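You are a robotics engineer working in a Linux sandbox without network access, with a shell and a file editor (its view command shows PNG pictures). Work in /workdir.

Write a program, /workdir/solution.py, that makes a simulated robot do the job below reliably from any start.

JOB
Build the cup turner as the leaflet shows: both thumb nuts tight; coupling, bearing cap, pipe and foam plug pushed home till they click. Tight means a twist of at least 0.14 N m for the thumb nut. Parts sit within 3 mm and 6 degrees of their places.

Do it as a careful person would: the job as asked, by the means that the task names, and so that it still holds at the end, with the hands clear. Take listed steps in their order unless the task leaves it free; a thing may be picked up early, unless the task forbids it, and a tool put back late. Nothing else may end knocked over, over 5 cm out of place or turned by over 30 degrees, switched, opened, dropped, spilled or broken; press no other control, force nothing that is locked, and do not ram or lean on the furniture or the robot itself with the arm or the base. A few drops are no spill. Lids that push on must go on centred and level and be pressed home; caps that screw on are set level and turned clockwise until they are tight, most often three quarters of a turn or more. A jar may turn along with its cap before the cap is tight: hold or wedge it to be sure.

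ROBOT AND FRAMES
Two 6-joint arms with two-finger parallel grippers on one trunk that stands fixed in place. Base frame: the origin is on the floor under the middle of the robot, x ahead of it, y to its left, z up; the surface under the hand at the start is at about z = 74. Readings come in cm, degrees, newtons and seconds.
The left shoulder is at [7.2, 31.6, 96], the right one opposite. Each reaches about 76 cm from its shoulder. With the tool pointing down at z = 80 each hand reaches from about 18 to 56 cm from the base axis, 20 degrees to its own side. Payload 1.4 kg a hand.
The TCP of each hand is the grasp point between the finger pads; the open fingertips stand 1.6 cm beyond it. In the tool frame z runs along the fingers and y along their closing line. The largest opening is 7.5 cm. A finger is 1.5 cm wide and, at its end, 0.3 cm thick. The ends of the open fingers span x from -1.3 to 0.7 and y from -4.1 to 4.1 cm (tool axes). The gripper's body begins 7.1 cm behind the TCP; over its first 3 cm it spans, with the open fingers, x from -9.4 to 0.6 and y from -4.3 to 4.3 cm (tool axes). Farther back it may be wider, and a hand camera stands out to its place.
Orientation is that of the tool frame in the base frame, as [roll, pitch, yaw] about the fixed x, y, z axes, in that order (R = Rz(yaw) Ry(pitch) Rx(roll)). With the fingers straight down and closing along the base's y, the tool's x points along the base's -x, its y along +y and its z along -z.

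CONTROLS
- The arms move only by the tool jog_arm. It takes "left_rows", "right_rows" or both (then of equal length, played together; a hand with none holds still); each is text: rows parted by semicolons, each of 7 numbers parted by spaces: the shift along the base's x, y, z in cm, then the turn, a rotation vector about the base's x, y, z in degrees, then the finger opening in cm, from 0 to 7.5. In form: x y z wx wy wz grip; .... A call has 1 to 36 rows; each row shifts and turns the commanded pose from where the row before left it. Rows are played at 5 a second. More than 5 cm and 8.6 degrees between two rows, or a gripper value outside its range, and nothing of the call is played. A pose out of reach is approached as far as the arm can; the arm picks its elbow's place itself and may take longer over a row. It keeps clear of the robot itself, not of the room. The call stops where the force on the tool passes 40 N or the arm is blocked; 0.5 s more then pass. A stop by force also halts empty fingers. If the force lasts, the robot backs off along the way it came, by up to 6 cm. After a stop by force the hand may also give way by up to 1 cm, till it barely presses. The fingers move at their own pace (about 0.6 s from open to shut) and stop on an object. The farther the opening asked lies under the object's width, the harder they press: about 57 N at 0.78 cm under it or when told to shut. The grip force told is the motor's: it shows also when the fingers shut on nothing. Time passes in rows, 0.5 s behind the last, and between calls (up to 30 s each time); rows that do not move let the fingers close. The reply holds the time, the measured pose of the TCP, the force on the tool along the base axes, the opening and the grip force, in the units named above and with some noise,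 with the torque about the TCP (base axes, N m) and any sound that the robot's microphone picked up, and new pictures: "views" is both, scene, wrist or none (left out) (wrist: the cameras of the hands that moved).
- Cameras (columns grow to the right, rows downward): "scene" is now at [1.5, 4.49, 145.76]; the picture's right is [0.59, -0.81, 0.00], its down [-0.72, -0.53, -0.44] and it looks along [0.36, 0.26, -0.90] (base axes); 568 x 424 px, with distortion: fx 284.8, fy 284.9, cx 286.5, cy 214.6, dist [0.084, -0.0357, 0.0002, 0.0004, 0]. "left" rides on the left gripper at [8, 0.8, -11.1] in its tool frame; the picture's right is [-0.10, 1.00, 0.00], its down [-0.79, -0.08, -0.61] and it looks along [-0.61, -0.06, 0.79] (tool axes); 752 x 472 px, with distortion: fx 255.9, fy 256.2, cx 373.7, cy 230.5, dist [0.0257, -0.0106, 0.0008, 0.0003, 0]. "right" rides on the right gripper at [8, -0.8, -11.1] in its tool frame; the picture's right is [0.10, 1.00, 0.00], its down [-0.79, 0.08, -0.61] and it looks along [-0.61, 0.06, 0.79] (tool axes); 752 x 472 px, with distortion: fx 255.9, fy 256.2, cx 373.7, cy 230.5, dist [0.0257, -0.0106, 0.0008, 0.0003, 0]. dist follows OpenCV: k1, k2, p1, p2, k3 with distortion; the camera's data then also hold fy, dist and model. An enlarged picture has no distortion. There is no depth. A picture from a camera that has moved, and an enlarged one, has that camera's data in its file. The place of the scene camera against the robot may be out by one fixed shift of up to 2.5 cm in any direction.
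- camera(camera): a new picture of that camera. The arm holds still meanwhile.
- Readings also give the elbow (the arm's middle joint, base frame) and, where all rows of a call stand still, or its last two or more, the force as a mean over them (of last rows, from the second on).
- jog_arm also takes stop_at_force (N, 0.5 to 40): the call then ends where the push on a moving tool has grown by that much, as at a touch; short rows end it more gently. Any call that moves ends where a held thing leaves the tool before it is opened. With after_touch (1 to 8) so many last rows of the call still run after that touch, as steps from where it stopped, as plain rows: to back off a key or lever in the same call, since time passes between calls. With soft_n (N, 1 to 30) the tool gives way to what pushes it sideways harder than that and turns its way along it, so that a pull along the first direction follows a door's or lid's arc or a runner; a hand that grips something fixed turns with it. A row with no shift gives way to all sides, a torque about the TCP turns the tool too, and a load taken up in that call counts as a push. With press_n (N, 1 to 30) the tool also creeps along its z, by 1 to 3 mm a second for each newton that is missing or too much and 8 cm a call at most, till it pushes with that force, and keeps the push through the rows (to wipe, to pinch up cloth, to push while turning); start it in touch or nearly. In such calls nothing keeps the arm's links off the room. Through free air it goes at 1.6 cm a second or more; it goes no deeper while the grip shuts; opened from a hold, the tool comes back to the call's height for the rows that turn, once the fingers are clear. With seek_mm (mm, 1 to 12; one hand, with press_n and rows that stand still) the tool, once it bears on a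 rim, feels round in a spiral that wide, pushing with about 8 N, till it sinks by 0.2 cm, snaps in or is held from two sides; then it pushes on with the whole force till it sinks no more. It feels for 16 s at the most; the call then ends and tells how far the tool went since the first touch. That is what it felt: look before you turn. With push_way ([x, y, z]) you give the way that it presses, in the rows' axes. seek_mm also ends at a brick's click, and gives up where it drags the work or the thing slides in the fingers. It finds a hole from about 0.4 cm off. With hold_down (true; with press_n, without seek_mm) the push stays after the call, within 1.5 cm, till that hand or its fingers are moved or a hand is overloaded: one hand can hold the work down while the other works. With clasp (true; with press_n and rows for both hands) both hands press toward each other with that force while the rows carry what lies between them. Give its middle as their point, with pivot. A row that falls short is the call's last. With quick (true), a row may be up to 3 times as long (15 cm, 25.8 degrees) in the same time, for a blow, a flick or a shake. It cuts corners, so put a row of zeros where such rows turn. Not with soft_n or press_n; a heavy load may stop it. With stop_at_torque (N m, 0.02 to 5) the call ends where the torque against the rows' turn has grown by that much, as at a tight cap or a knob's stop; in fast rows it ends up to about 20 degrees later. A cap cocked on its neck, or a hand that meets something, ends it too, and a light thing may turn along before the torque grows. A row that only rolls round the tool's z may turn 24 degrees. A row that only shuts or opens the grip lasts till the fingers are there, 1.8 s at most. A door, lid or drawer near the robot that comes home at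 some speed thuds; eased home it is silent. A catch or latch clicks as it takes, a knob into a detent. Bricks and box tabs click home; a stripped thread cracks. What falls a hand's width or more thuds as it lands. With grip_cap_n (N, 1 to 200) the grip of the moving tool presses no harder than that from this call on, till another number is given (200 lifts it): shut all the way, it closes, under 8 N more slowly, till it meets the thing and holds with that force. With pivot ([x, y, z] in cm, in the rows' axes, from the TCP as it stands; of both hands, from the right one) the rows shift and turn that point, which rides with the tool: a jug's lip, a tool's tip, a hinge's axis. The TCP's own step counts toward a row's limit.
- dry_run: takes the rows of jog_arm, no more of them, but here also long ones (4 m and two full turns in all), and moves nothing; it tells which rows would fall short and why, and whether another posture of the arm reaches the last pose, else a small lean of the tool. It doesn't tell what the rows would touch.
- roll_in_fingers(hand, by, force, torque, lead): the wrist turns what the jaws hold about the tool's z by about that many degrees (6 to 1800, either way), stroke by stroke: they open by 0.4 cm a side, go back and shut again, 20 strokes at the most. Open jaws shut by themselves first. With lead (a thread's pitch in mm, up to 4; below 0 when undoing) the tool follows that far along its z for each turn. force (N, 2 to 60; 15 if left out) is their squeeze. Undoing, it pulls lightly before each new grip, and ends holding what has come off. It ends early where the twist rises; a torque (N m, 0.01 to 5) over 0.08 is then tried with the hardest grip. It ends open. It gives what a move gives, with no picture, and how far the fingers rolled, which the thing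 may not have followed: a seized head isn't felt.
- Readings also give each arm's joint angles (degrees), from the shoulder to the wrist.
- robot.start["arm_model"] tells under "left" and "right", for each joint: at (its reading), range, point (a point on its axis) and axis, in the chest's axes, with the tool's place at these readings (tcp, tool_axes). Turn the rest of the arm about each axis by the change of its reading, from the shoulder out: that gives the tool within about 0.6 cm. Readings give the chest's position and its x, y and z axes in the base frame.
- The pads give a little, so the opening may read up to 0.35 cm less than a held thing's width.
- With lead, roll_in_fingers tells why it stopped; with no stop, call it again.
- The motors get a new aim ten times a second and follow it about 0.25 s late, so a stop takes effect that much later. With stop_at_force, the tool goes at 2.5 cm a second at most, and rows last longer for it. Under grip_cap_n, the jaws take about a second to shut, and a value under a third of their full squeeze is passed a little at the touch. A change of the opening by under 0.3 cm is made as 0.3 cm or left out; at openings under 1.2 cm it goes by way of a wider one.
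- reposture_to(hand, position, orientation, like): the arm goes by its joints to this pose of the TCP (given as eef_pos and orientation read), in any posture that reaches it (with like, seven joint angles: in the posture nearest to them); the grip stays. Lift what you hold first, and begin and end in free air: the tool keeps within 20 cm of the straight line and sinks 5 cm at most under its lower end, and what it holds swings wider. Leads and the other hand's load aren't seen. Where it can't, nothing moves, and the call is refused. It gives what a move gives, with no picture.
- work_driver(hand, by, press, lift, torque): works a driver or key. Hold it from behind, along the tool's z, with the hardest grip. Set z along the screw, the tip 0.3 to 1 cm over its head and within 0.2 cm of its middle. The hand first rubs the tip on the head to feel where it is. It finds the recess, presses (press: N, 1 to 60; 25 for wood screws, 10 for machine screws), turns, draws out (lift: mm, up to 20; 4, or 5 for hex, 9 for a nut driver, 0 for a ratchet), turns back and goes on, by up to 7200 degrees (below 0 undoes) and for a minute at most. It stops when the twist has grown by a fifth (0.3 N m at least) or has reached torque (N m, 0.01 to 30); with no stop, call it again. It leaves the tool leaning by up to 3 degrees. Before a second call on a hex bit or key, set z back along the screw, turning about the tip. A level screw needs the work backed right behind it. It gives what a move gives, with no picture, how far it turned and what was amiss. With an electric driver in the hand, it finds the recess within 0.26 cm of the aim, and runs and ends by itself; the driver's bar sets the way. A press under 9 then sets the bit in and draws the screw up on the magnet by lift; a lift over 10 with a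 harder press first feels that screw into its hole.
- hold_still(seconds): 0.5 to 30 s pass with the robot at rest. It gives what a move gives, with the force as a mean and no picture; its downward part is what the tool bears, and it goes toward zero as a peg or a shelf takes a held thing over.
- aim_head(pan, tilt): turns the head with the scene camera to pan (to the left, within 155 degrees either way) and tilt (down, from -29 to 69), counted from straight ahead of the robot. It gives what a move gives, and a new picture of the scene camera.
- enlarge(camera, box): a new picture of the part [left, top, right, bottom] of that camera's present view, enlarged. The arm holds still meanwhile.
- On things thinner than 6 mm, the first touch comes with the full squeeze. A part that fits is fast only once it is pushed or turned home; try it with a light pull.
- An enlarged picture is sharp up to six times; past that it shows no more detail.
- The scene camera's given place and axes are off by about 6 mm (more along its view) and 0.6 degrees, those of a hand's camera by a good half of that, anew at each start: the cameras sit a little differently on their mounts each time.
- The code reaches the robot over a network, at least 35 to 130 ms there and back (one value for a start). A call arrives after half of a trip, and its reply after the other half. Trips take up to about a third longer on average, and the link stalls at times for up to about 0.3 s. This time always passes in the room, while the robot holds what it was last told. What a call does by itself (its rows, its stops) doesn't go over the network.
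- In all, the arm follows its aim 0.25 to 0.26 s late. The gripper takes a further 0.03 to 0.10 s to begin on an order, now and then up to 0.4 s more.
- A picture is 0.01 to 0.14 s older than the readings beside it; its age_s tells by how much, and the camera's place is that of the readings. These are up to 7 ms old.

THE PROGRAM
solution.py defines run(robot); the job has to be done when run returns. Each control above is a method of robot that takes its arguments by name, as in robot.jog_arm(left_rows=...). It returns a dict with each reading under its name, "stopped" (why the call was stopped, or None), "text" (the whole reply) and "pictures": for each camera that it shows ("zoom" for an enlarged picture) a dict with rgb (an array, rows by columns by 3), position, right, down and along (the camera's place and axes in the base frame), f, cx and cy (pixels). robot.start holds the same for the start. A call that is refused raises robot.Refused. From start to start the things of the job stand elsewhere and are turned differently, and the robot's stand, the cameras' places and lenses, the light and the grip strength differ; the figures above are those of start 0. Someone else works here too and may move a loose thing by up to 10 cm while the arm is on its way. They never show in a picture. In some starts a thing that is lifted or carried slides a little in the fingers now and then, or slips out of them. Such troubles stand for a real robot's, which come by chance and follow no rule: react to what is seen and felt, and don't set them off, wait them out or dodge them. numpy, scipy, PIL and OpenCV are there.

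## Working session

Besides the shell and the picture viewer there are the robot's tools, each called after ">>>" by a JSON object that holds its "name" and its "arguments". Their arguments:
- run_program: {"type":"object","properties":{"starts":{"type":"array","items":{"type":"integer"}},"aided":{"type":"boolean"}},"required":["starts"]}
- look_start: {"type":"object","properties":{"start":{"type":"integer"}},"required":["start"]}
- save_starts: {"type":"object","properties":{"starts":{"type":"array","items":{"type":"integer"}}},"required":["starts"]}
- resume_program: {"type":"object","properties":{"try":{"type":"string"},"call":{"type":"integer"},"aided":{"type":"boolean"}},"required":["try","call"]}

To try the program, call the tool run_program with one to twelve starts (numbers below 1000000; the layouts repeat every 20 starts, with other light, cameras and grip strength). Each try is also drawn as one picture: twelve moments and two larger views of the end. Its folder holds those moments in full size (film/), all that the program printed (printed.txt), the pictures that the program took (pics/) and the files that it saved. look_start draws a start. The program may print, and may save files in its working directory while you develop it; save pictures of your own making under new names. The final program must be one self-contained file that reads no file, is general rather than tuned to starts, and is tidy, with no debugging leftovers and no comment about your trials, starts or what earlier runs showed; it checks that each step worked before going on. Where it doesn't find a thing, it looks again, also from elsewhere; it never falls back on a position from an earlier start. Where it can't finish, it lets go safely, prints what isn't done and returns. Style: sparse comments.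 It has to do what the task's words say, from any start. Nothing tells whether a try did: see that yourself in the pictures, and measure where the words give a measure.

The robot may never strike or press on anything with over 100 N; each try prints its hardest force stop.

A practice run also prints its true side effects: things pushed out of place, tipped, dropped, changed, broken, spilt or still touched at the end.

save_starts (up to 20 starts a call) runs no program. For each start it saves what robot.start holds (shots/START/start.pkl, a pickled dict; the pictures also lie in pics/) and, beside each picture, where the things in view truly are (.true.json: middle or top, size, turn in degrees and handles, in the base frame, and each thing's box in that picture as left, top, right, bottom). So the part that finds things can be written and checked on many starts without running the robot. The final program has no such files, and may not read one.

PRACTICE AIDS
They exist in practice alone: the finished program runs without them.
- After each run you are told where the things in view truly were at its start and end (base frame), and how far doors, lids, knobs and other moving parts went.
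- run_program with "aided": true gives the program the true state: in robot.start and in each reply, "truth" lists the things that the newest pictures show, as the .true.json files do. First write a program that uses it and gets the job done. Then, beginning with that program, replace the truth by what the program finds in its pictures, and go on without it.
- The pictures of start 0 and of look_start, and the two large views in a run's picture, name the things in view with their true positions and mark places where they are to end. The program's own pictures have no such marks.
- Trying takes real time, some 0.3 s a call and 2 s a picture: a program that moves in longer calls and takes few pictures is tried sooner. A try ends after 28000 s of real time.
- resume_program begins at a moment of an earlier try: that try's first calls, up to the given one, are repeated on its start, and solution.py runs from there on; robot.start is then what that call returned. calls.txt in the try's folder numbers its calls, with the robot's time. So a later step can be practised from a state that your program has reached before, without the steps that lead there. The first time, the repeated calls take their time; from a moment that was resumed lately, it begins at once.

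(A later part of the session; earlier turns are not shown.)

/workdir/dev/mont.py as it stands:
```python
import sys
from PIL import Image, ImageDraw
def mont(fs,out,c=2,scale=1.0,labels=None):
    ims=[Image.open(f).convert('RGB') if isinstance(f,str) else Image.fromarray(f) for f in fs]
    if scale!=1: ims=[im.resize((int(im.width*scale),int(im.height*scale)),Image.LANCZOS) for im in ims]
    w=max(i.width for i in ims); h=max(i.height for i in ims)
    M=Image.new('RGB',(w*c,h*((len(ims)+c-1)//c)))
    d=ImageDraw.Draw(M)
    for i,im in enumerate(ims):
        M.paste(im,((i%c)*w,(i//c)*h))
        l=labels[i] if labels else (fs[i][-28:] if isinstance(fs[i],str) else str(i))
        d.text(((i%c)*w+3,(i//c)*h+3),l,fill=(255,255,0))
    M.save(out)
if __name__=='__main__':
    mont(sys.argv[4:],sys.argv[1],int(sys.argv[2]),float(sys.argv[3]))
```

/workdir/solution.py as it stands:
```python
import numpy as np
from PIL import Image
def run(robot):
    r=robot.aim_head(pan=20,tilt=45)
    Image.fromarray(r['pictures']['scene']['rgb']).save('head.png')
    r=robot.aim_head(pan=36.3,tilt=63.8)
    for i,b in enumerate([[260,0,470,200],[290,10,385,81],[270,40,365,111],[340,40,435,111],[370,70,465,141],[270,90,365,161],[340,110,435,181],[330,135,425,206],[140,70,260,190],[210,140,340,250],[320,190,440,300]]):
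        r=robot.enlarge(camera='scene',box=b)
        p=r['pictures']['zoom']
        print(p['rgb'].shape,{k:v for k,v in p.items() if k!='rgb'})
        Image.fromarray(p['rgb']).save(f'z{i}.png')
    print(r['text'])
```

View /tmp/m1.png

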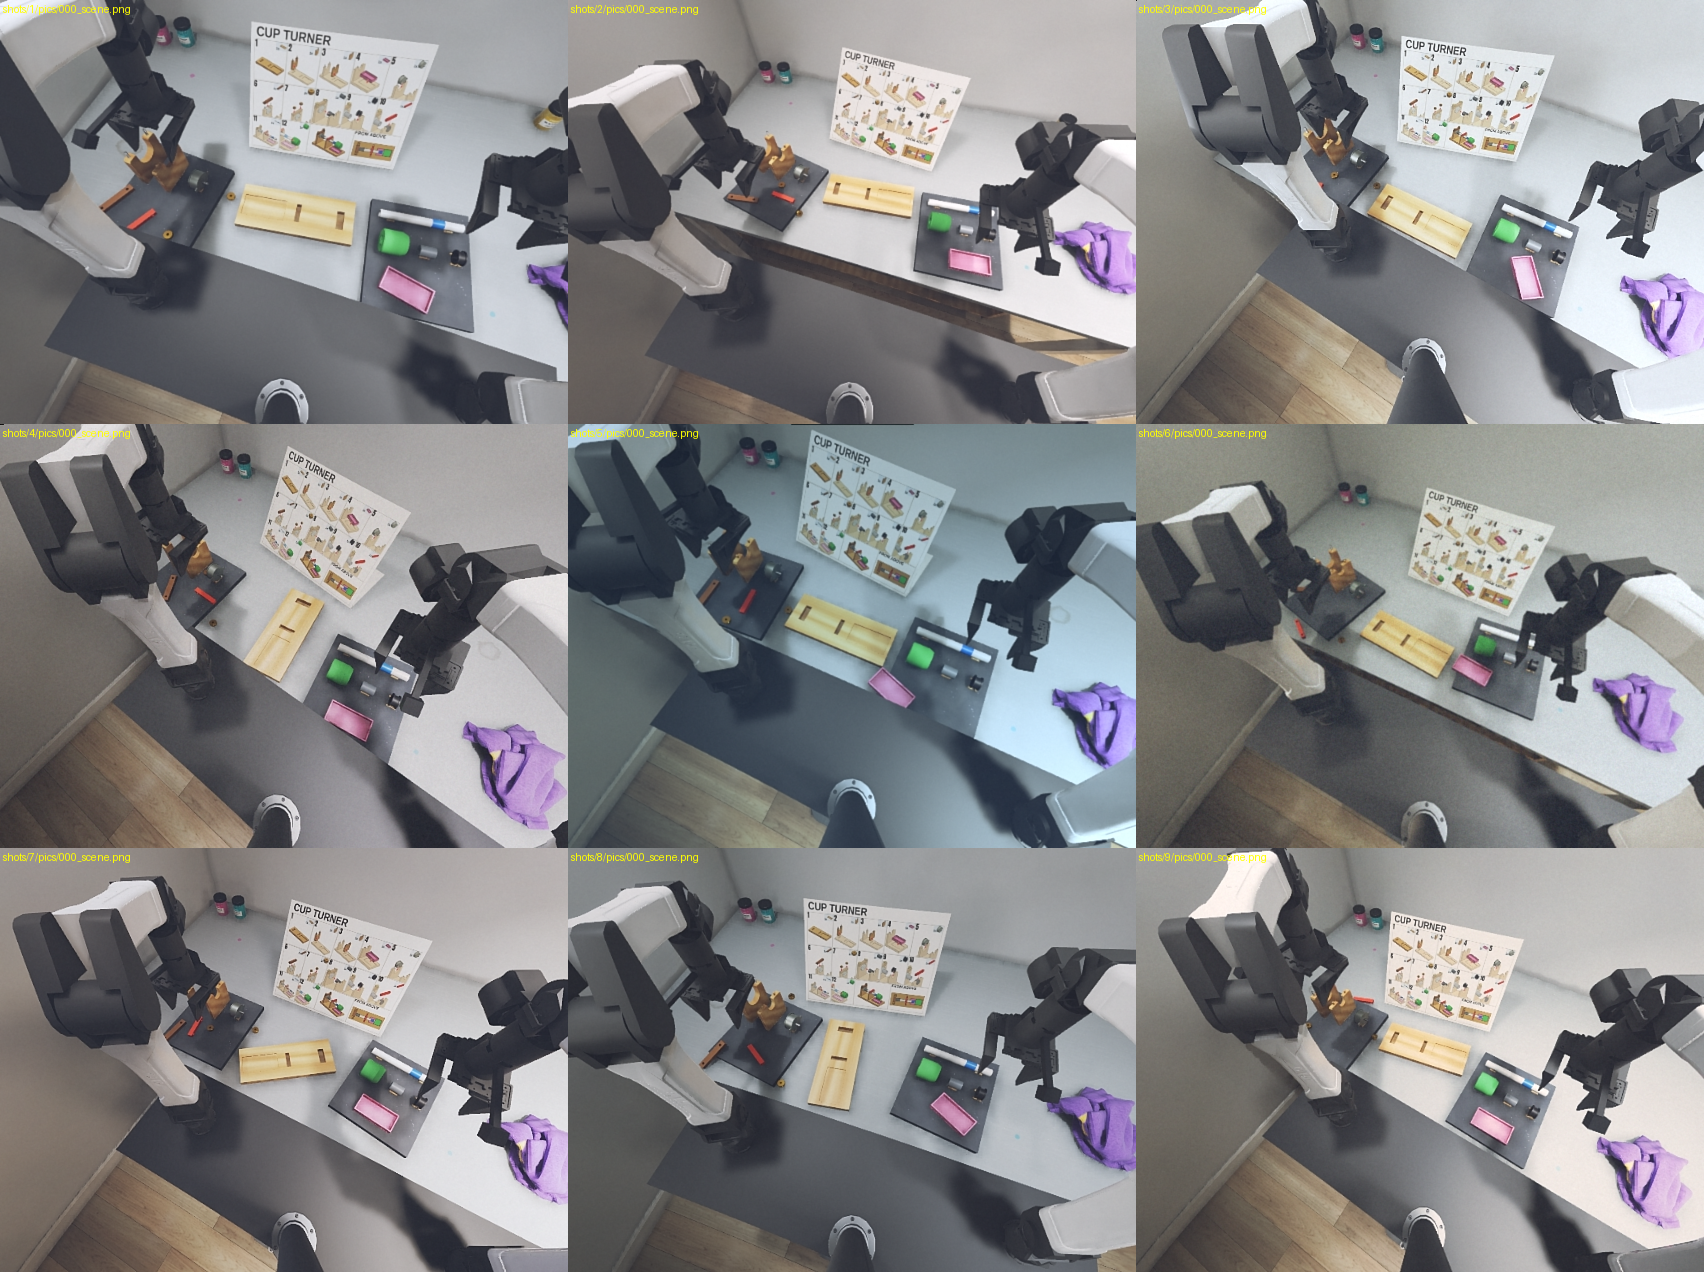

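View /tmp/m2.png

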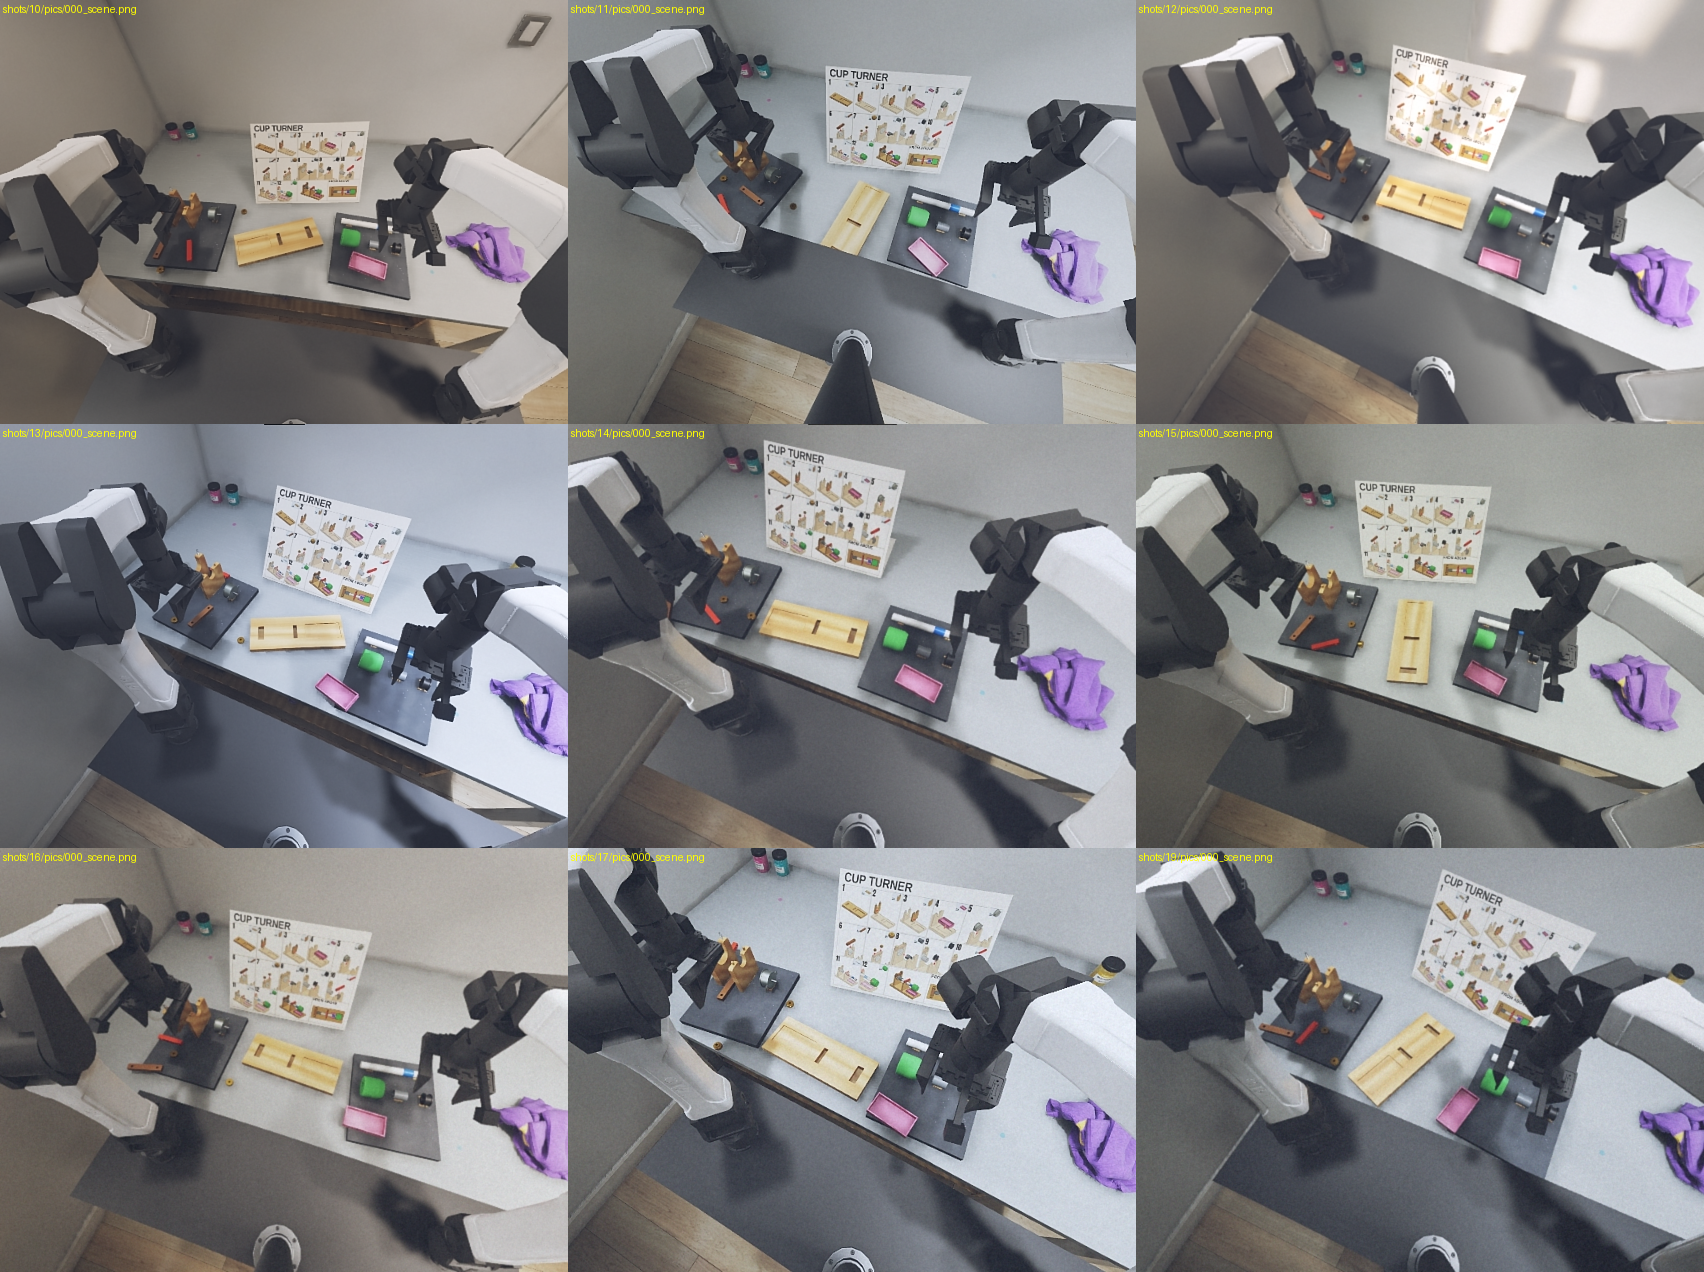

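```bash
cd /workdir; cat > /tmp/k.py <<'E'
import pickle, numpy as np
from scipy.spatial.transform import Rotation as Ro
np.set_printoptions(precision=3,suppress=True,linewidth=150)
for i in [0,1,2,9,17]:
  s=pickle.load(open(f'shots/{i}/start.pkl','rb'))
  for side in ['left','right']:
    m=s['arm_model'][side]
    P=np.array(m['point']);A=np.array(m['axis']);q=np.radians(m['at'])
    tcp=np.array(m['tcp']);R=np.array(m['tool_axes']).T
    # undo joints from the wrist inward
    for j in [6,5,4,3,1,0]:
        Q=Ro.from_rotvec(-A[j]/np.linalg.norm(A[j])*q[j]).as_matrix()
        P[j+1:]=(P[j+1:]-P[j])@Q.T+P[j];A[j+1:]=A[j+1:]@Q.T
        tcp=Q@(tcp-P[j])+P[j];R=Q@R
    print(i,side,'P',P[[1,3,4,5,6]].ravel(),'tcp',tcp)
    if i==0: print(A,R)
    Rr=Ro.from_euler('xyz',s[side+'_orientation'],degrees=True).as_matrix()
    p=s['pictures'][side]
    print('   cam',Rr.T@(p['position']-s[side+'_eef_pos']),Rr.T@p['right'],Rr.T@p['along'],p['f'],p['rgb'].shape,p['dist'])
  p=s['pictures']['scene'];print(p['f'],p['rgb'].shape,p['dist'])
E
python3 /tmp/k.py
```

```text
0 left P [ 8.001 29.995  0.     7.999 30.    26.4    1.994 29.996 50.905 -1.951 30.    58.304  1.994 26.466 58.3  ] tcp [ 6.399 13.362 58.292]
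[[ 0.  0. -1.]
 [-0.  1.  0.]
 [ 0.  0.  0.]
 [-0.  1.  0.]
 [-0.  1. -0.]
 [-1. -0.  0.]
 [-0.  1.  0.]] [[ 1.  0.  0.]
 [ 0. -0. -1.]
 [-0.  1. -0.]]
   cam [  8.006   0.777 -11.077] [-0.098  0.995 -0.001] [-0.61  -0.059  0.791] 255.9 (472, 752, 3) [ 0.026 -0.011  0.001  0.     0.   ]
0 right P [  8.002 -29.998   0.      7.997 -30.002  26.395   1.987 -30.     50.897  -1.963 -29.997  58.297   1.986 -26.465  58.299] tcp [  6.381 -13.358  58.298]
[[ 0.  0.  1.]
 [-0.  1.  0.]
 [ 0.  0.  0.]
 [-0.  1. -0.]
 [-0.  1. -0.]
 [ 1.  0.  0.]
 [-0.  1.  0.]] [[ 1.  0. -0.]
 [ 0.  0.  1.]
 [ 0. -1.  0.]]
   cam [  8.187  -0.865 -11.043] [ 0.098  0.995 -0.001] [-0.609  0.06   0.791] 255.9 (472, 752, 3) [ 0.026 -0.011  0.001  0.     0.   ]
284.8 (424, 568, 3) [ 0.084 -0.036  0.     0.     0.   ]
1 left P [ 7.997 29.996  0.     8.    29.998 26.397  1.993 30.    50.901 -1.955 29.999 58.31   1.998 26.475 58.313] tcp [ 6.397 13.375 58.309]
   cam [  8.061   0.84  -11.078] [-0.1    0.995  0.   ] [-0.609 -0.061  0.791] 255.9 (472, 752, 3) [ 0.026 -0.011  0.001  0.     0.   ]
1 right P [  7.997 -29.994   0.      8.003 -29.998  26.397   2.001 -29.998  50.893  -1.951 -29.995  58.285   1.995 -26.457  58.296] tcp [  6.401 -13.361  58.291]
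   cam [  7.912  -0.896 -11.001] [ 0.096  0.995 -0.   ] [-0.609  0.059  0.791] 255.9 (472, 752, 3) [ 0.026 -0.011  0.001  0.     0.   ]
286.5 (424, 568, 3) [ 0.084 -0.036  0.     0.     0.   ]
2 left P [ 8.002 29.996 -0.     7.998 30.001 26.402  2.004 29.993 50.906 -1.946 29.994 58.299  2.008 26.457 58.301] tcp [ 6.412 13.361 58.302]
   cam [  7.996   0.803 -11.099] [-0.098  0.995 -0.001] [-0.61 -0.06  0.79] 255.9 (472, 752, 3) [ 0.026 -0.011  0.001  0.     0.   ]
2 right P [  7.996 -29.997   0.      8.002 -29.998  26.397   2.    -29.993  50.896  -1.95  -29.997  58.29    1.998 -26.46   58.295] tcp [  6.4   -13.363  58.292]
   cam [  8.073  -0.896 -11.05 ] [0.097 0.995 0.001] [-0.61   0.059  0.79 ] 255.9 (472, 752, 3) [ 0.026 -0.011  0.001  0.     0.   ]
241.7 (424, 568, 3) [ 0.084 -0.036  0.     0.     0.   ]
9 left P [ 7.996 29.997 -0.     8.    29.999 26.398  2.002 29.996 50.892 -1.957 29.998 58.284  2.001 26.46  58.282] tcp [ 6.401 13.365 58.29 ]
   cam [  8.045   0.741 -11.064] [-0.097  0.995 -0.001] [-0.61  -0.059  0.79 ] 255.9 (472, 752, 3) [ 0.026 -0.011  0.001  0.     0.   ]
9 right P [  8.001 -30.004   0.      7.999 -29.999  26.402   2.002 -30.003  50.904  -1.945 -29.997  58.302   2.003 -26.46   58.305] tcp [  6.404 -13.363  58.305]
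   cam [  8.066  -0.668 -11.039] [ 0.098  0.995 -0.   ] [-0.609  0.06   0.791] 255.9 (472, 752, 3) [ 0.026 -0.011  0.001  0.     0.   ]
235.7 (424, 568, 3) [ 0.084 -0.036  0.     0.     0.   ]
17 left P [ 7.995 29.996  0.     7.998 29.995 26.397  1.99  29.995 50.897 -1.963 29.995 58.304  1.993 26.472 58.308] tcp [ 6.388 13.367 58.317]
   cam [  8.057   0.84  -11.09 ] [-0.098  0.995  0.   ] [-0.609 -0.06   0.791] 255.9 (472, 752, 3) [ 0.026 -0.011  0.001  0.     0.   ]
17 right P [  8.002 -30.001   0.      8.    -29.994  26.396   1.995 -29.995  50.9    -1.953 -30.006  58.3     1.997 -26.475  58.294] tcp [  6.4   -13.379  58.296]
   cam [  7.933  -0.896 -11.023] [ 0.097  0.995 -0.   ] [-0.609  0.06   0.791] 255.9 (472, 752, 3) [ 0.026 -0.011  0.001  0.     0.   ]
289.7 (424, 568, 3) [ 0.084 -0.036  0.     0.     0.   ]
```

```bash
cd /workdir; cat > dev/x_common.py <<'E'
import numpy as np, pickle, time
from scipy.spatial.transform import Rotation as Ro
from PIL import Image
np.set_printoptions(precision=2,suppress=True,linewidth=160)
def rx(a): return Ro.from_euler('x',a,degrees=True).as_matrix()
def ry(a): return Ro.from_euler('y',a,degrees=True).as_matrix()
def rz(a): return Ro.from_euler('z',a,degrees=True).as_matrix()
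def pose(R,p):
    T=np.eye(4);T[:3,:3]=R;T[:3,3]=p;return T
SG={'left':-1,'right':1}
def fk(side,q):
    s=SG[side];q1,q2,q4,q5,q6,q7=q
    A=rz(s*q1)
    p=np.array([2,0,0])+ry(q2)@[0,0,26.4]+ry(q2+q4)@[-6,0,24.5]+ry(q2+q4+q5)@[0,0,7.4]
    R=A@ry(q2+q4+q5)@rx(s*(q6-90))@rz(s*q7)
    return pose(R,np.array([6,-30*s,96])+A@p+R@[4.4,0,16.64])
def ik(side,T):
    s=SG[side];R=T[:3,:3]
    W=T[:3,3]-R@[4.4,0,16.64]-[6,-30*s,96]
    az=np.degrees(np.arctan2(W[1],W[0]))
    phi,b,c=Ro.from_matrix(rz(-az)@R).as_euler('YXZ',degrees=True)
    phi%=360
    u=np.hypot(W[0],W[1])-2-7.4*np.sin(np.radians(phi));v=W[2]-7.4*np.cos(np.radians(phi))
    L=np.hypot(6,24.5);d=np.hypot(u,v)
    c2=(d*d-26.4**2-L*L)/(2*26.4*L)
    if abs(c2)>1: return None
    e=np.arccos(c2)
    q2=np.degrees(np.arctan2(u,v)-np.arctan2(L*np.sin(e),26.4+L*np.cos(e)))
    q4=np.degrees(e+np.arctan2(6,24.5))
    return np.array([s*az,q2,q4,phi-q2-q4,90+s*b,s*c])
LO=np.array([-148,-88,2,-88,2,-118]);HI=np.array([173,118,175,88,178,118])
def margin(side,T):
    q=ik(side,T)
    return -99 if q is None else min((q-LO).min(),(HI-q).min())
DOWN=ry(180)
def tool(p,yaw=0,lean=0,side=0):
    return pose(rz(yaw)@rx(side)@ry(-lean)@DOWN,p)
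def readT(r,s): return pose(Ro.from_euler('xyz',r[s+'_orientation'],degrees=True).as_matrix(),r[s+'_eef_pos'])
def readq(r,s): return np.delete(r[s+'_joint angles'],2)
def diff(A,B): return np.r_[B[:3,3]-A[:3,3],Ro.from_matrix(B[:3,:3]@A[:3,:3].T).as_rotvec(degrees=True)]
CAMP={'left':np.array([8,.8,-11.1]),'right':np.array([8,-.8,-11.1])}
CAMR={'left':np.array([[-.098,.995,0],[-.786,-.0775,-.613],[-.61,-.06,.79]]).T,'right':np.array([[.098,.995,0],[-.786,.0775,-.613],[-.61,.06,.79]]).T}
def project(p,X):
    d=np.asarray(X)-p['position']
    x,y=d@p['right']/(d@p['along']),d@p['down']/(d@p['along'])
    if 'dist' in p:
        r2=x*x+y*y;k=1+p['dist'][0]*r2+p['dist'][1]*r2*r2;x,y=x*k,y*k
    return np.array([p['cx']+p['f']*x,p['cy']+p['f']*y])
class X:
    def __init__(s,robot): s.r=robot;s.last=robot.start;s.log=[];s.grip={'left':7.5,'right':7.5};s.pics=dict(robot.start.get('pictures',{}))
    def call(s,name,tag='',**k):
        r=getattr(s.r,name)(**k)
        if 'left_eef_pos' in r: s.last=r
        s.pics.update(r.get('pictures',{}))
        s.log.append((tag,name,k,{a:b for a,b in r.items()}))
        return r
    def T(s,side): return readT(s.last,side)
    def go(s,side,T,grip=None,step=3,views='none',**k):
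        if grip is not None: s.grip[side]=grip
        A=s.T(side);q0=readq(s.last,side);q1=ik(side,T)
        n=int(max(2,np.ceil(np.linalg.norm(diff(A,T)[:3])/step),np.ceil(np.abs(q1-q0).max()/5)))
        while 1:
            P=[A]+[fk(side,q0+(q1-q0)*(i+1)/n) for i in range(n)] if k.get('joint',True) else None
            D=[diff(a,b) for a,b in zip(P,P[1:])]
            if max(np.linalg.norm(d[:3]) for d in D)<4.5 and max(np.linalg.norm(d[3:]) for d in D)<8: break
            n+=1
        for i in range(0,n,36):
            r=s.call('jog_arm',views=views,**{side+'_rows':';'.join(' '.join(f'{v:.3f}' for v in [*d,s.grip[side]]) for d in D[i:i+36])},**k)
        print(side,'err',diff(T,s.T(side)),'q',readq(r,side),'F',r[side+'_ft_force'],r['stopped'])
        return r
    def zoom(s,cam,Xw,zoom,tag):
        p=s.pics[cam]
        if cam!='scene':
            T=s.T(cam);p=dict(p,position=T[:3,3]+T[:3,:3]@CAMP[cam],**dict(zip(['right','down','along'],(T[:3,:3]@CAMR[cam]).T)))
        h,w=p['rgb'].shape[:2];c=project(p,Xw);hw=np.array([w,h])/zoom/2
        c=np.clip(c,hw,np.array([w,h])-hw)
        r=s.call('enlarge',tag,camera=cam,box=[int(v) for v in (*(c-hw),*(c+hw))])
        Image.fromarray(r['pictures']['zoom']['rgb']).save(tag+'.png')
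    def snap(s,cam,tag):
        r=s.call('camera',tag,camera=cam);Image.fromarray(r['pictures'][cam]['rgb']).save(tag+'.png')
    def save(s): pickle.dump(s.log,open('log.pkl','wb'))
E
cat > /tmp/t.py <<'E'
import sys;sys.path.insert(0,'dev')
from x_common import *
s=pickle.load(open('shots/3/start.pkl','rb'))
for side in SG:
    print(diff(fk(side,readq(s,side)),readT(s,side)),ik(side,readT(s,side)),readq(s,side))
print(fk('left',[-75,-25,110,70,90,0]))
E
python3 /tmp/t.py
cat > dev/e1.py <<'E'
def run(robot):
    x=X(robot);t0=time.time()
    print(robot.start.get('truth'))
    for i in range(3):
        r=x.call('jog_arm',left_rows='0 0 0 0 0 0 7.5',views='none');print(r['left_eef_pos'],r['left_orientation'])
    print(r['text'])
    for i in range(6):
        r=x.call('jog_arm',left_rows='0 -0.1 0 0 0 0 7.5',views='none');print(r['left_eef_pos'],r['left_orientation'],r['left_ft_force'])
    for i in range(6):
        r=x.call('jog_arm',left_rows='0 0 0.1 0 0 0 7.5',views='none');print(r['left_eef_pos'],r['left_orientation'],r['left_ft_force'])
    for i in range(6):
        r=x.call('jog_arm',left_rows='0 0 -0.1 0 0 0 7.5',views='none');print(r['left_eef_pos'],r['left_orientation'],r['left_ft_force'])
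    print('real',time.time()-t0)
    x.go('right',tool([25,-30,98],0,10))
    x.go('left',tool([24,45,98],20,20))
    x.go('left',tool([32,30,95],0,10))
    print('real',time.time()-t0)
    x.snap('left','l0');x.zoom('left',[32.5,30,76],2,'l0z')
    x.go('left',tool([32,30,84],0,0))
    x.snap('left','l1');x.zoom('left',[32.5,30,76],3,'l1z');x.zoom('left',[32.5,41,76],4,'l1y');x.zoom('left',[32,30,84],3,'l1f')
    x.zoom('scene',[34,30,88],2.5,'s1')
    x.go('left',tool([32,30,84],90,0));x.zoom('scene',[34,30,88],2.5,'s2')
    x.go('left',tool([32,30,84],-90,0));x.zoom('scene',[34,30,88],2.5,'s3')
    x.snap('left','l2')
    print('real',time.time()-t0)
    x.save()
E
cat dev/x_common.py dev/e1.py > solution.py
```

```text
[-0.03  0.02 -0.01 -0.    0.04 -0.  ] [-29.26   5.19 103.55  71.49  90.82 -28.96] [-29.2   5.2 103.5  71.5  90.8 -28.9]
[ 0.01 -0.03  0.03 -0.03  0.03 -0.  ] [19.86 18.64 86.28 74.62 89.31 19.66] [19.9 18.6 86.4 74.5 89.3 19.7]
[[ -0.23  -0.97   0.11  11.41]
 [ -0.88   0.26   0.41  50.19]
 [ -0.42   0.    -0.91 104.39]
 [  0.     0.     0.     1.  ]]
```

>>> {"name": "run_program", "arguments": {"starts": [0], "aided": true}}

```text
start 0: the program ran to its end; ended at 38 s after 37 calls; force stops 0; side effects: none; picture: runs/003_start0/film.png
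truly, at the start (base frame, cm): turner base middle [32.5, 30.0, 75.0], turned -90.0 degrees; motor upright middle [37.2, 70.3, 81.0], turned -89.0 degrees; pipe upright middle [37.4, 63.3, 80.0], turned -89.0 degrees; drip tray middle [19.7, 11.2, 76.7], turned 67.0 degrees; geared motor middle [37.6, 55.2, 79.0], turned 97.0 degrees; clamp bar middle [45.1, 72.1, 76.4], turned -4.0 degrees; bearing bush middle [31.6, -8.9, 77.6], turned -95.0 degrees; thumb nut middle [31.1, 59.6, 76.4], turned 131.0 degrees; thumb nut middle [29.8, 47.2, 74.6], turned 6.0 degrees; shaft coupling middle [31.8, -1.8, 77.1], turned 89.0 degrees; bearing cap middle [19.9, 66.8, 76.4], turned 180.0 degrees; banded pipe middle [39.8, -0.5, 76.8], turned -95.0 degrees; green foam plug middle [31.9, 6.4, 78.6], turned -91.0 degrees; motor parts board middle [31.4, 62.2, 75.4], turned -89.0 degrees; pipe parts board middle [30.3, -0.3, 75.0], turned -91.0 degrees; purple t-shirt middle [35.1, -39.0, 76.8], its own corners (two of the hem, then the upper outer ends) [[33.3, -45.3, 74.2], [42.0, -42.4, 74.2], [44.7, -39.4, 74.1], [26.9, -43.4, 74.1]], the middle of its top edge [37.2, -29.0, 74.2], 20% lying open
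truly, at the end (base frame, cm): turner base middle [32.5, 30.0, 75.0], turned -90.0 degrees; pipe upright middle [37.4, 63.3, 80.0], turned -89.0 degrees; drip tray middle [19.7, 11.2, 76.7], turned 67.0 degrees; geared motor middle [37.6, 55.2, 79.0], turned 97.0 degrees; bearing bush middle [31.6, -8.9, 77.6], turned -95.0 degrees; thumb nut middle [31.1, 59.6, 76.4], turned 131.0 degrees; thumb nut middle [29.8, 47.2, 74.6], turned 6.0 degrees; shaft coupling middle [31.8, -1.8, 77.1], turned 89.0 degrees; bearing cap middle [19.9, 66.8, 76.4], turned 180.0 degrees; banded pipe middle [39.8, -0.5, 76.8], turned -95.0 degrees; green foam plug middle [31.9, 6.4, 78.6], turned -91.0 degrees; purple t-shirt middle [35.1, -39.0, 76.8], its own corners (two of the hem, then the upper outer ends) [[33.3, -45.3, 74.2], [42.0, -42.4, 74.2], [44.7, -39.4, 74.1], [26.9, -43.4, 74.1]], the middle of its top edge [37.2, -29.0, 74.2], 20% lying open; cup turner leaflet middle [64.1, 27.6, 87.3], turned -89.0 degrees; pipe parts board middle [30.3, -0.3, 75.0], turned -91.0 degrees; motor parts board middle [31.4, 62.2, 75.4], turned -89.0 degrees
.01, 0.03]
left_gripper_width: 7.5
left_grasp_force: 0.0
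left_joint angles: [-54.7, 22.4, 0.0, 81.0, 75.4, 91.3, -54.5]
left_elbow: [13.0, 39.9, 120.41]
right_eef_pos: [27.1, -2.98, 99.46]
right_orientation: [178.9, 0.1, -179.7]
right_ft_force: [0.2, -0.9, 0.8]
right_mean force: [-0.19, -0.27, -0.17]
right_moment: [0.0, 0.01, -0.01]
right_gripper_width: 7.5
right_grasp_force: 0.1
right_joint angles: [46.3, 21.7, 0.0, 75.3, 82.1, 89.3, 46.0]
right_elbow: [14.1, -21.52, 120.51]
left joints allow a turn about the tool's z of: [60.0, -180.0]
chest position: [-0.0, -0.0, 95.99]
chest axes: [[1.0, 0.0, 0.0], [0.0, 1.0, 0.0], [0.0, 0.0, 1.0]]
head pan, tilt: [36.3, 63.8]
[23.19, 60.99, 96.55] [178.3, -0.4, -179.9] [0.7, 1.1, 0.4]
[23.22, 60.93, 96.51] [178.4, -0.4, -179.9] [2.2, 3.4, 1.7]
[23.18, 60.94, 96.5] [178.4, -0.5, -179.9] [0.7, 1.0, 0.5]
[23.08, 60.75, 96.31] [178.8, -0.7, -179.9] [1.3, 2.4, 0.0]
[23.0, 60.65, 96.17] [179.1, -0.9, -179.9] [1.1, 2.5, 0.1]
[22.97, 60.5, 96.13] [179.2, -1.0, -179.9] [0.1, -0.3, 0.7]
[22.98, 60.5, 96.14] [179.2, -1.0, -179.9] [0.8, 2.6, 1.2]
[22.98, 60.5, 96.14] [179.2, -1.0, -179.9] [0.6, 0.5, -1.0]
[22.97, 60.49, 96.15] [179.3, -1.0, -179.9] [1.2, 1.3, -0.4]
[22.97, 60.48, 96.16] [179.3, -1.0, -179.9] [-0.1, 0.3, 0.0]
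[23.0, 60.49, 96.21] [179.3, -1.0, -179.9] [-0.6, -0.2, -1.1]
[23.01, 60.52, 96.26] [179.2, -1.0, -179.9] [-0.6, -0.3, -0.9]
[23.02, 60.52, 96.27] [179.1, -1.0, -179.9] [-0.1, 0.7, -0.7]
[23.03, 60.54, 96.26] [179.1, -0.9, -179.9] [0.1, 0.0, -1.5]
[23.04, 60.53, 96.27] [179.1, -0.9, -179.9] [-0.5, 1.2, -0.5]
[23.06, 60.56, 96.27] [179.0, -0.9, -179.9] [0.7, 2.5, 0.3]
[23.06, 60.55, 96.26] [179.0, -0.9, -179.9] [1.3, 1.9, 0.7]
[23.02, 60.51, 96.22] [179.1, -0.9, -179.9] [0.9, 2.0, 0.3]
real 8.309863328933716
right err [-0.13  0.23  0.08  0.1   0.9   0.02] q [  0.6 -17.1 118.   70.   90.    0.5] F [1.8, 1.6, 2.2] None
left err [-0.11  0.19  0.36  1.05  0.7   0.44] q [-40.8 -16.8 117.8  60.1  84.3 -19.6] F [0.5, 2.1, 1.2] None
left err [-0.18 -0.26 -0.03 -1.08 -0.5   0.1 ] q [ -0.2  -2.8 113.3  59.   89.    0.1] F [0.0, 0.1, 0.0] None
real 11.307267665863037
left err [ 0.67 -0.05  0.58  0.1  -1.1   0.1 ] q [  0.2  15.1 119.1  44.7  90.1   0.3] F [-0.1, -0.1, 1.5] None
left err [-0.4   0.   -0.78 -0.39  1.5  -0.91] q [ -9.8   9.3 130.5  41.8  89.9  79.2] F [1.7, -0.6, -0.7] None
left err [-0.07  0.08 -0.16 -0.22  1.4   1.7 ] q [  9.1   9.  129.   43.3  89.6 -79.2] F [-0.9, 0.0, -0.1] None
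real 26.322497129440308
```

```bash
cd /workdir; d=$(ls -d runs/* | tail -1); cut -c1-600 $d/printed.txt; cd $d; python3 ../../dev/mont.py /tmp/m1.png 2 1 l0.png l0z.png l1.png l1z.png l1y.png l1f.png;  python3 ../../dev/mont.py /tmp/m2.png 2 1 s1.png s2.png s3.png l2.png
```

```text
[{'name': 'turner base', 'centre': [32.5, 30.0, 75.0], 'size': [30.0, 12.0, 2.1], 'yaw': -90.0, 'tilt': 0, 'foot_top_z': [74.0, 76.1]}, {'name': 'motor upright', 'centre': [37.2, 70.3, 81.0], 'size': [1.8, 10.0, 13.5], 'yaw': -89.0, 'tilt': 0, 'foot_top_z': [74.3, 87.8]}, {'name': 'pipe upright', 'centre': [37.4, 63.3, 80.0], 'size': [1.2, 10.0, 11.5], 'yaw': -89.0, 'tilt': 0, 'foot_top_z': [74.3, 85.8]}, {'name': 'drip tray', 'centre': [19.7, 11.2, 76.7], 'size': [11.0, 5.6, 1.8], 'yaw': 67.0, 'tilt': 0, 'foot_top_z': [75.8, 77.6]}, {'name': 'geared motor', 'centre': [37.6, 55.2, 79.0], 'size
[23.15, 61.02, 96.55] [178.3, -0.4, -179.8]
[23.15, 61.02, 96.55] [178.3, -0.4, -179.8]
[23.15, 61.02, 96.55] [178.3, -0.4, -179.8]
t: 2.3
left_eef_pos: [23.15, 61.02, 96.55]
left_orientation: [178.3, -0.4, -179.8]
left_ft_force: [-0.7, -0.2, -0.5]
left_mean force: [0.17, -0.21, -0.06]
left_moment: [0.03, 0.01, 0.03]
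left_gripper_width: 7.5
left_grasp_force: 0.0
left_joint angles: [-54.7, 22.4, 0.0, 81.0, 75.4, 91.3, -54.5]
left_elbow: [13.0, 39.9, 120.41]
right_eef_pos: [27.1, -2.98, 99.46]
right_orientation: [178.9, 0.1, -179.7]
right_ft_force: [0.2, -0.9, 0.8]
right_mean force: [-0.19, -0.27, -0.17]
right_moment: [0.0, 0.01, -0.01]
right_gripper_width: 7.5
right_grasp_force: 0.1
right_joint angles: [46.3, 21.7, 0.0, 75.3, 82.1, 89.3, 46.0]
right_elbow: [14.1, -21.52, 120.51]
left joints allow a turn about the tool's z of: [60.0, -180.0]
chest position: [-0.0, -0.0, 95.99]
chest axes: [[1.0, 0.0, 0.0], [0.0, 1.0, 0.0], [0.0, 0.0, 1.0]]
head pan, tilt: [36.3, 63.8]
[23.19, 60.99, 96.55] [178.3, -0.4, -179.9] [0.7, 1.1, 0.4]
[23.22, 60.93, 96.51] [178.4, -0.4, -179.9] [2.2, 3.4, 1.7]
[23.18, 60.94, 96.5] [178.4, -0.5, -179.9] [0.7, 1.0, 0.5]
[23.08, 60.75, 96.31] [178.8, -0.7, -179.9] [1.3, 2.4, 0.0]
[23.0, 60.65, 96.17] [179.1, -0.9, -179.9] [1.1, 2.5, 0.1]
[22.97, 60.5, 96.13] [179.2, -1.0, -179.9] [0.1, -0.3, 0.7]
[22.98, 60.5, 96.14] [179.2, -1.0, -179.9] [0.8, 2.6, 1.2]
[22.98, 60.5, 96.14] [179.2, -1.0, -179.9] [0.6, 0.5, -1.0]
[22.97, 60.49, 96.15] [179.3, -1.0, -179.9] [1.2, 1.3, -0.4]
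[22.97, 60.48, 96.16] [179.3, -1.0, -179.9] [-0.1, 0.3, 0.0]
[23.0, 60.49, 96.21] [179.3, -1.0, -179.9] [-0.6, -0.2, -1.1]
[23.01, 60.52, 96.26] [179.2, -1.0, -179.9] [-0.6, -0.3, -0.9]
[23.02, 60.52, 96.27] [179.1, -1.0, -179.9] [-0.1, 0.7, -0.7]
[23.03, 60.54, 96.26] [179.1, -0.9, -179.9] [0.1, 0.0, -1.5]
[23.04, 60.53, 96.27] [179.1, -0.9, -179.9] [-0.5, 1.2, -0.5]
[23.06, 60.56, 96.27] [179.0, -0.9, -179.9] [0.7, 2.5, 0.3]
[23.06, 60.55, 96.26] [179.0, -0.9, -179.9] [1.3, 1.9, 0.7]
[23.02, 60.51, 96.22] [179.1, -0.9, -179.9] [0.9, 2.0, 0.3]
real 8.309863328933716
right err [-0.13  0.23  0.08  0.1   0.9   0.02] q [  0.6 -17.1 118.   70.   90.    0.5] F [1.8, 1.6, 2.2] None
left err [-0.11  0.19  0.36  1.05  0.7   0.44] q [-40.8 -16.8 117.8  60.1  84.3 -19.6] F [0.5, 2.1, 1.2] None
left err [-0.18 -0.26 -0.03 -1.08 -0.5   0.1 ] q [ -0.2  -2.8 113.3  59.   89.    0.1] F [0.0, 0.1, 0.0] None
real 11.307267665863037
left err [ 0.67 -0.05  0.58  0.1  -1.1   0.1 ] q [  0.2  15.1 119.1  44.7  90.1   0.3] F [-0.1, -0.1, 1.5] None
left err [-0.4   0.   -0.78 -0.39  1.5  -0.91] q [ -9.8   9.3 130.5  41.8  89.9  79.2] F [1.7, -0.6, -0.7] None
left err [-0.07  0.08 -0.16 -0.22  1.4   1.7 ] q [  9.1   9.  129.   43.3  89.6 -79.2] F [-0.9, 0.0, -0.1] None
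real 26.322497129440308
```

View /tmp/m1.png

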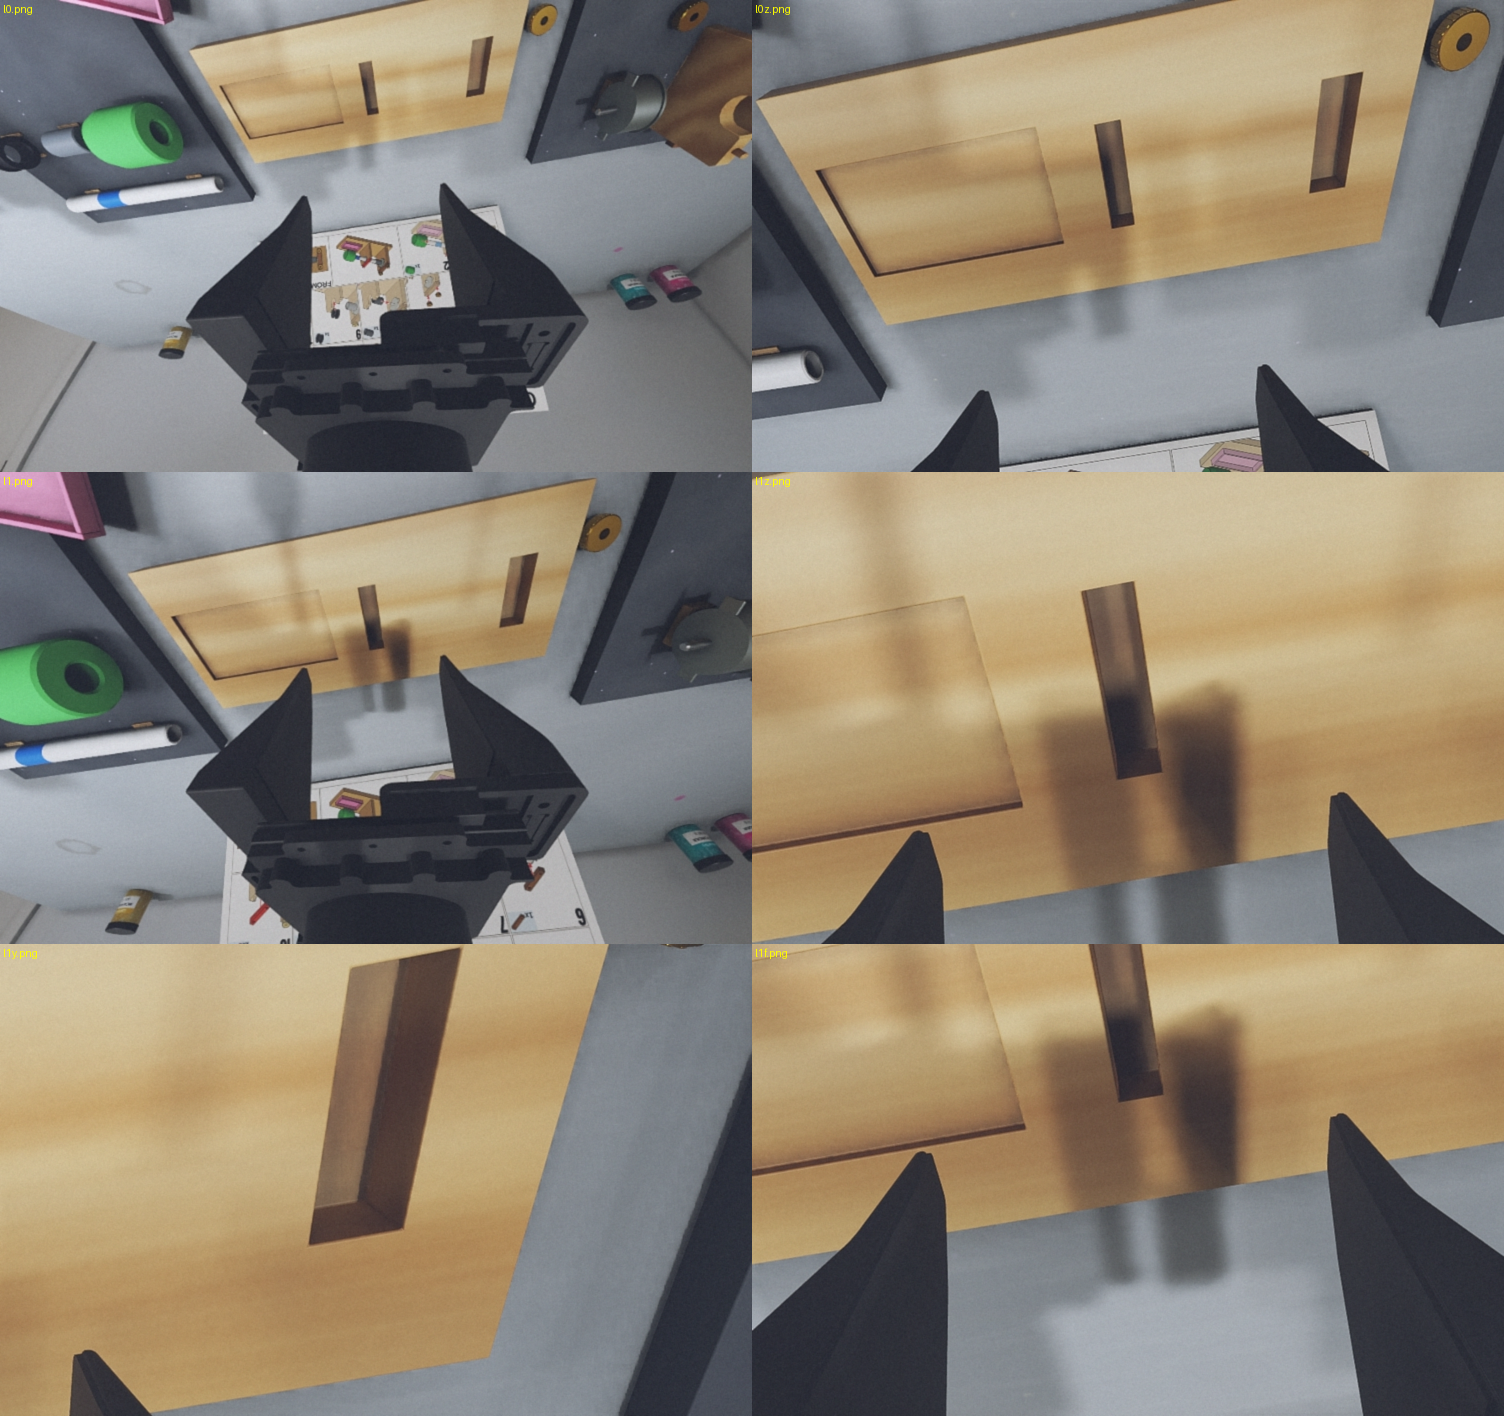

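View /tmp/m2.png

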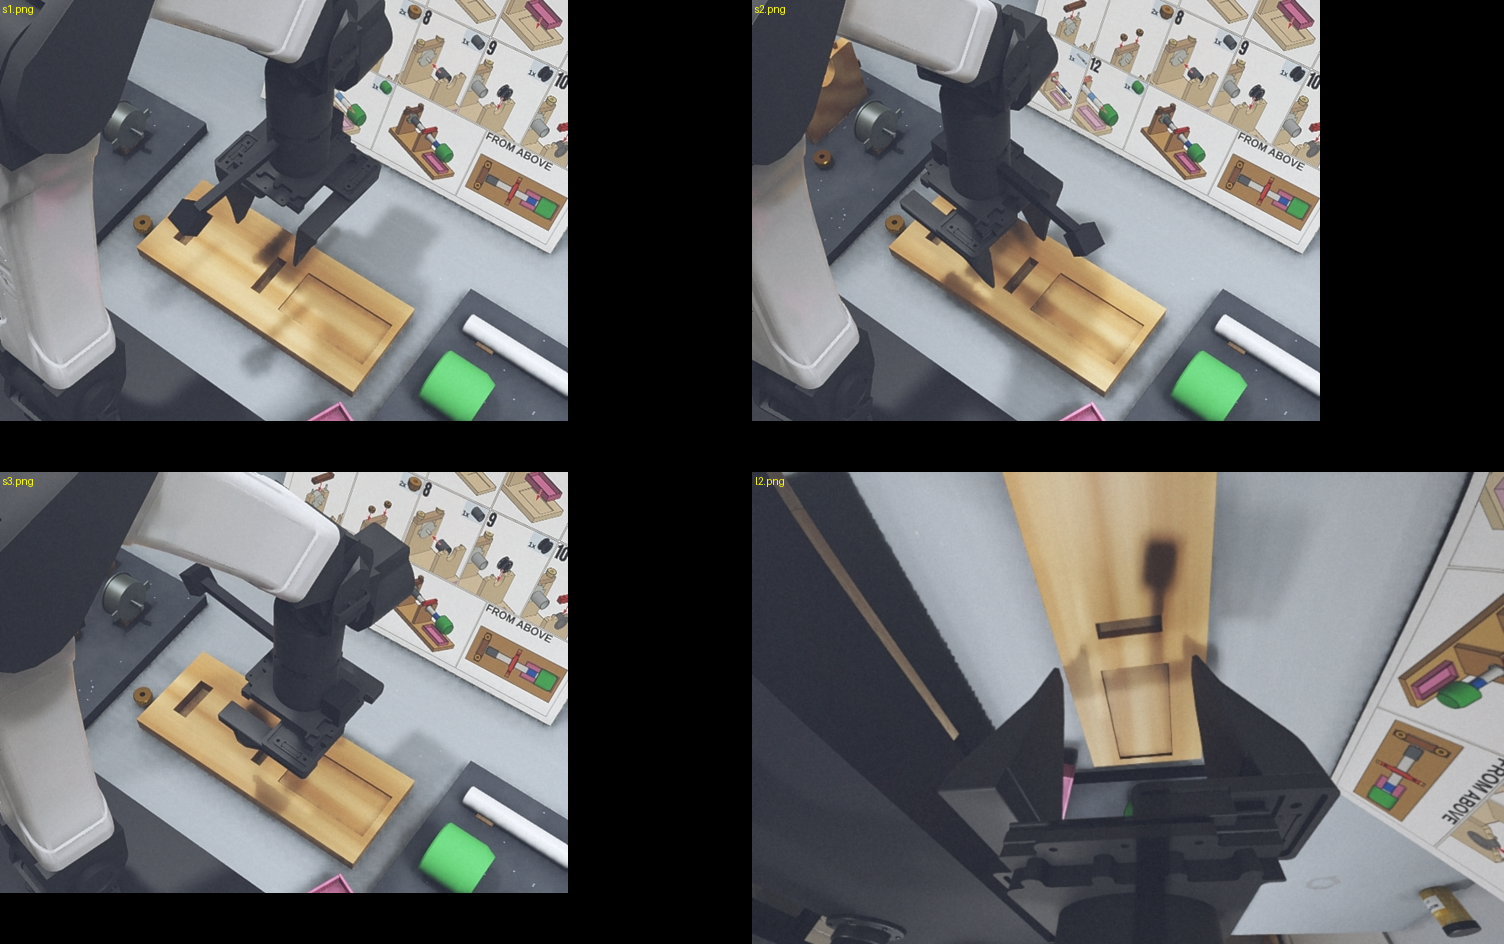

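```bash
cd /workdir; cat > dev/e2.py <<'E'
def run(robot):
    x=X(robot)
    def view(side,T,items,tag):
        print(tag,margin(side,T))
        if margin(side,T)<0: return
        x.go(side,T);x.snap(side,tag)
        for n,(P,z) in items.items(): x.zoom(side,P,z,tag+'_'+n)
    M={'mot':([34.8,35,79],4),'up':([35.8,46,82],2)}
    view('left',tool([30,35,93],0,0),{**M,'nut':([34.9,27.5,74.6],6),'nut2':([19.4,37.3,76.4],6)},'a')
    view('left',tool([22,49,88],20,0),{'cap':([20.8,45.5,76.4],3),'bar':([24.3,54.6,76.4],3),'up':([35.8,46,82],2)},'b')
    view('left',tool([30,30,93],60,0),M,'c')
    view('left',tool([34,26,84],90,15),M,'d')
    view('left',tool([34,26,93],90,15),{},'e')
    view('left',tool([37,46,93],40,0),{'up':([35.8,46,84],2)},'f')
    view('left',tool([38,36,90],0,0),{'mot':([34.8,35,79],4)},'g')
    view('left',tool([28,35,82],0,25),{'mot':([34.8,35,79],3)},'h')
    view('left',tool([28,35,93],0,25),{},'i')
    P={'cpl':([34.3,-23.5,77.1],5),'bush':([35,-30.5,77.6],5),'foam':([33.6,-15.3,78.6],3)}
    view('right',tool([34,-24,86],0,0),{**P,'tray':([24.1,-20.1,76.7],2),'pipe':([42.2,-21.2,76.8],1.6)},'j')
    view('right',tool([32,-34,84],65,10),{**P,'pe':([42.2,-31.2,76.8],5)},'k')
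    view('right',tool([33,-12,86],-60,0),{**P,'pe':([42.2,-11.2,76.8],5)},'l')
    view('right',tool([30,-22,84],-65,0),{'cpl':P['cpl'],'bush':P['bush']},'m')
    view('right',tool([31,-26,84],60,0),{'cpl':P['cpl'],'foam':P['foam']},'n')
    view('right',tool([24,-20,84],0,0),{'tray':([24.1,-20.1,76.7],2)},'o')
    x.save()
E
cat dev/x_common.py dev/e2.py > solution.py
```

```text
(no output)
```

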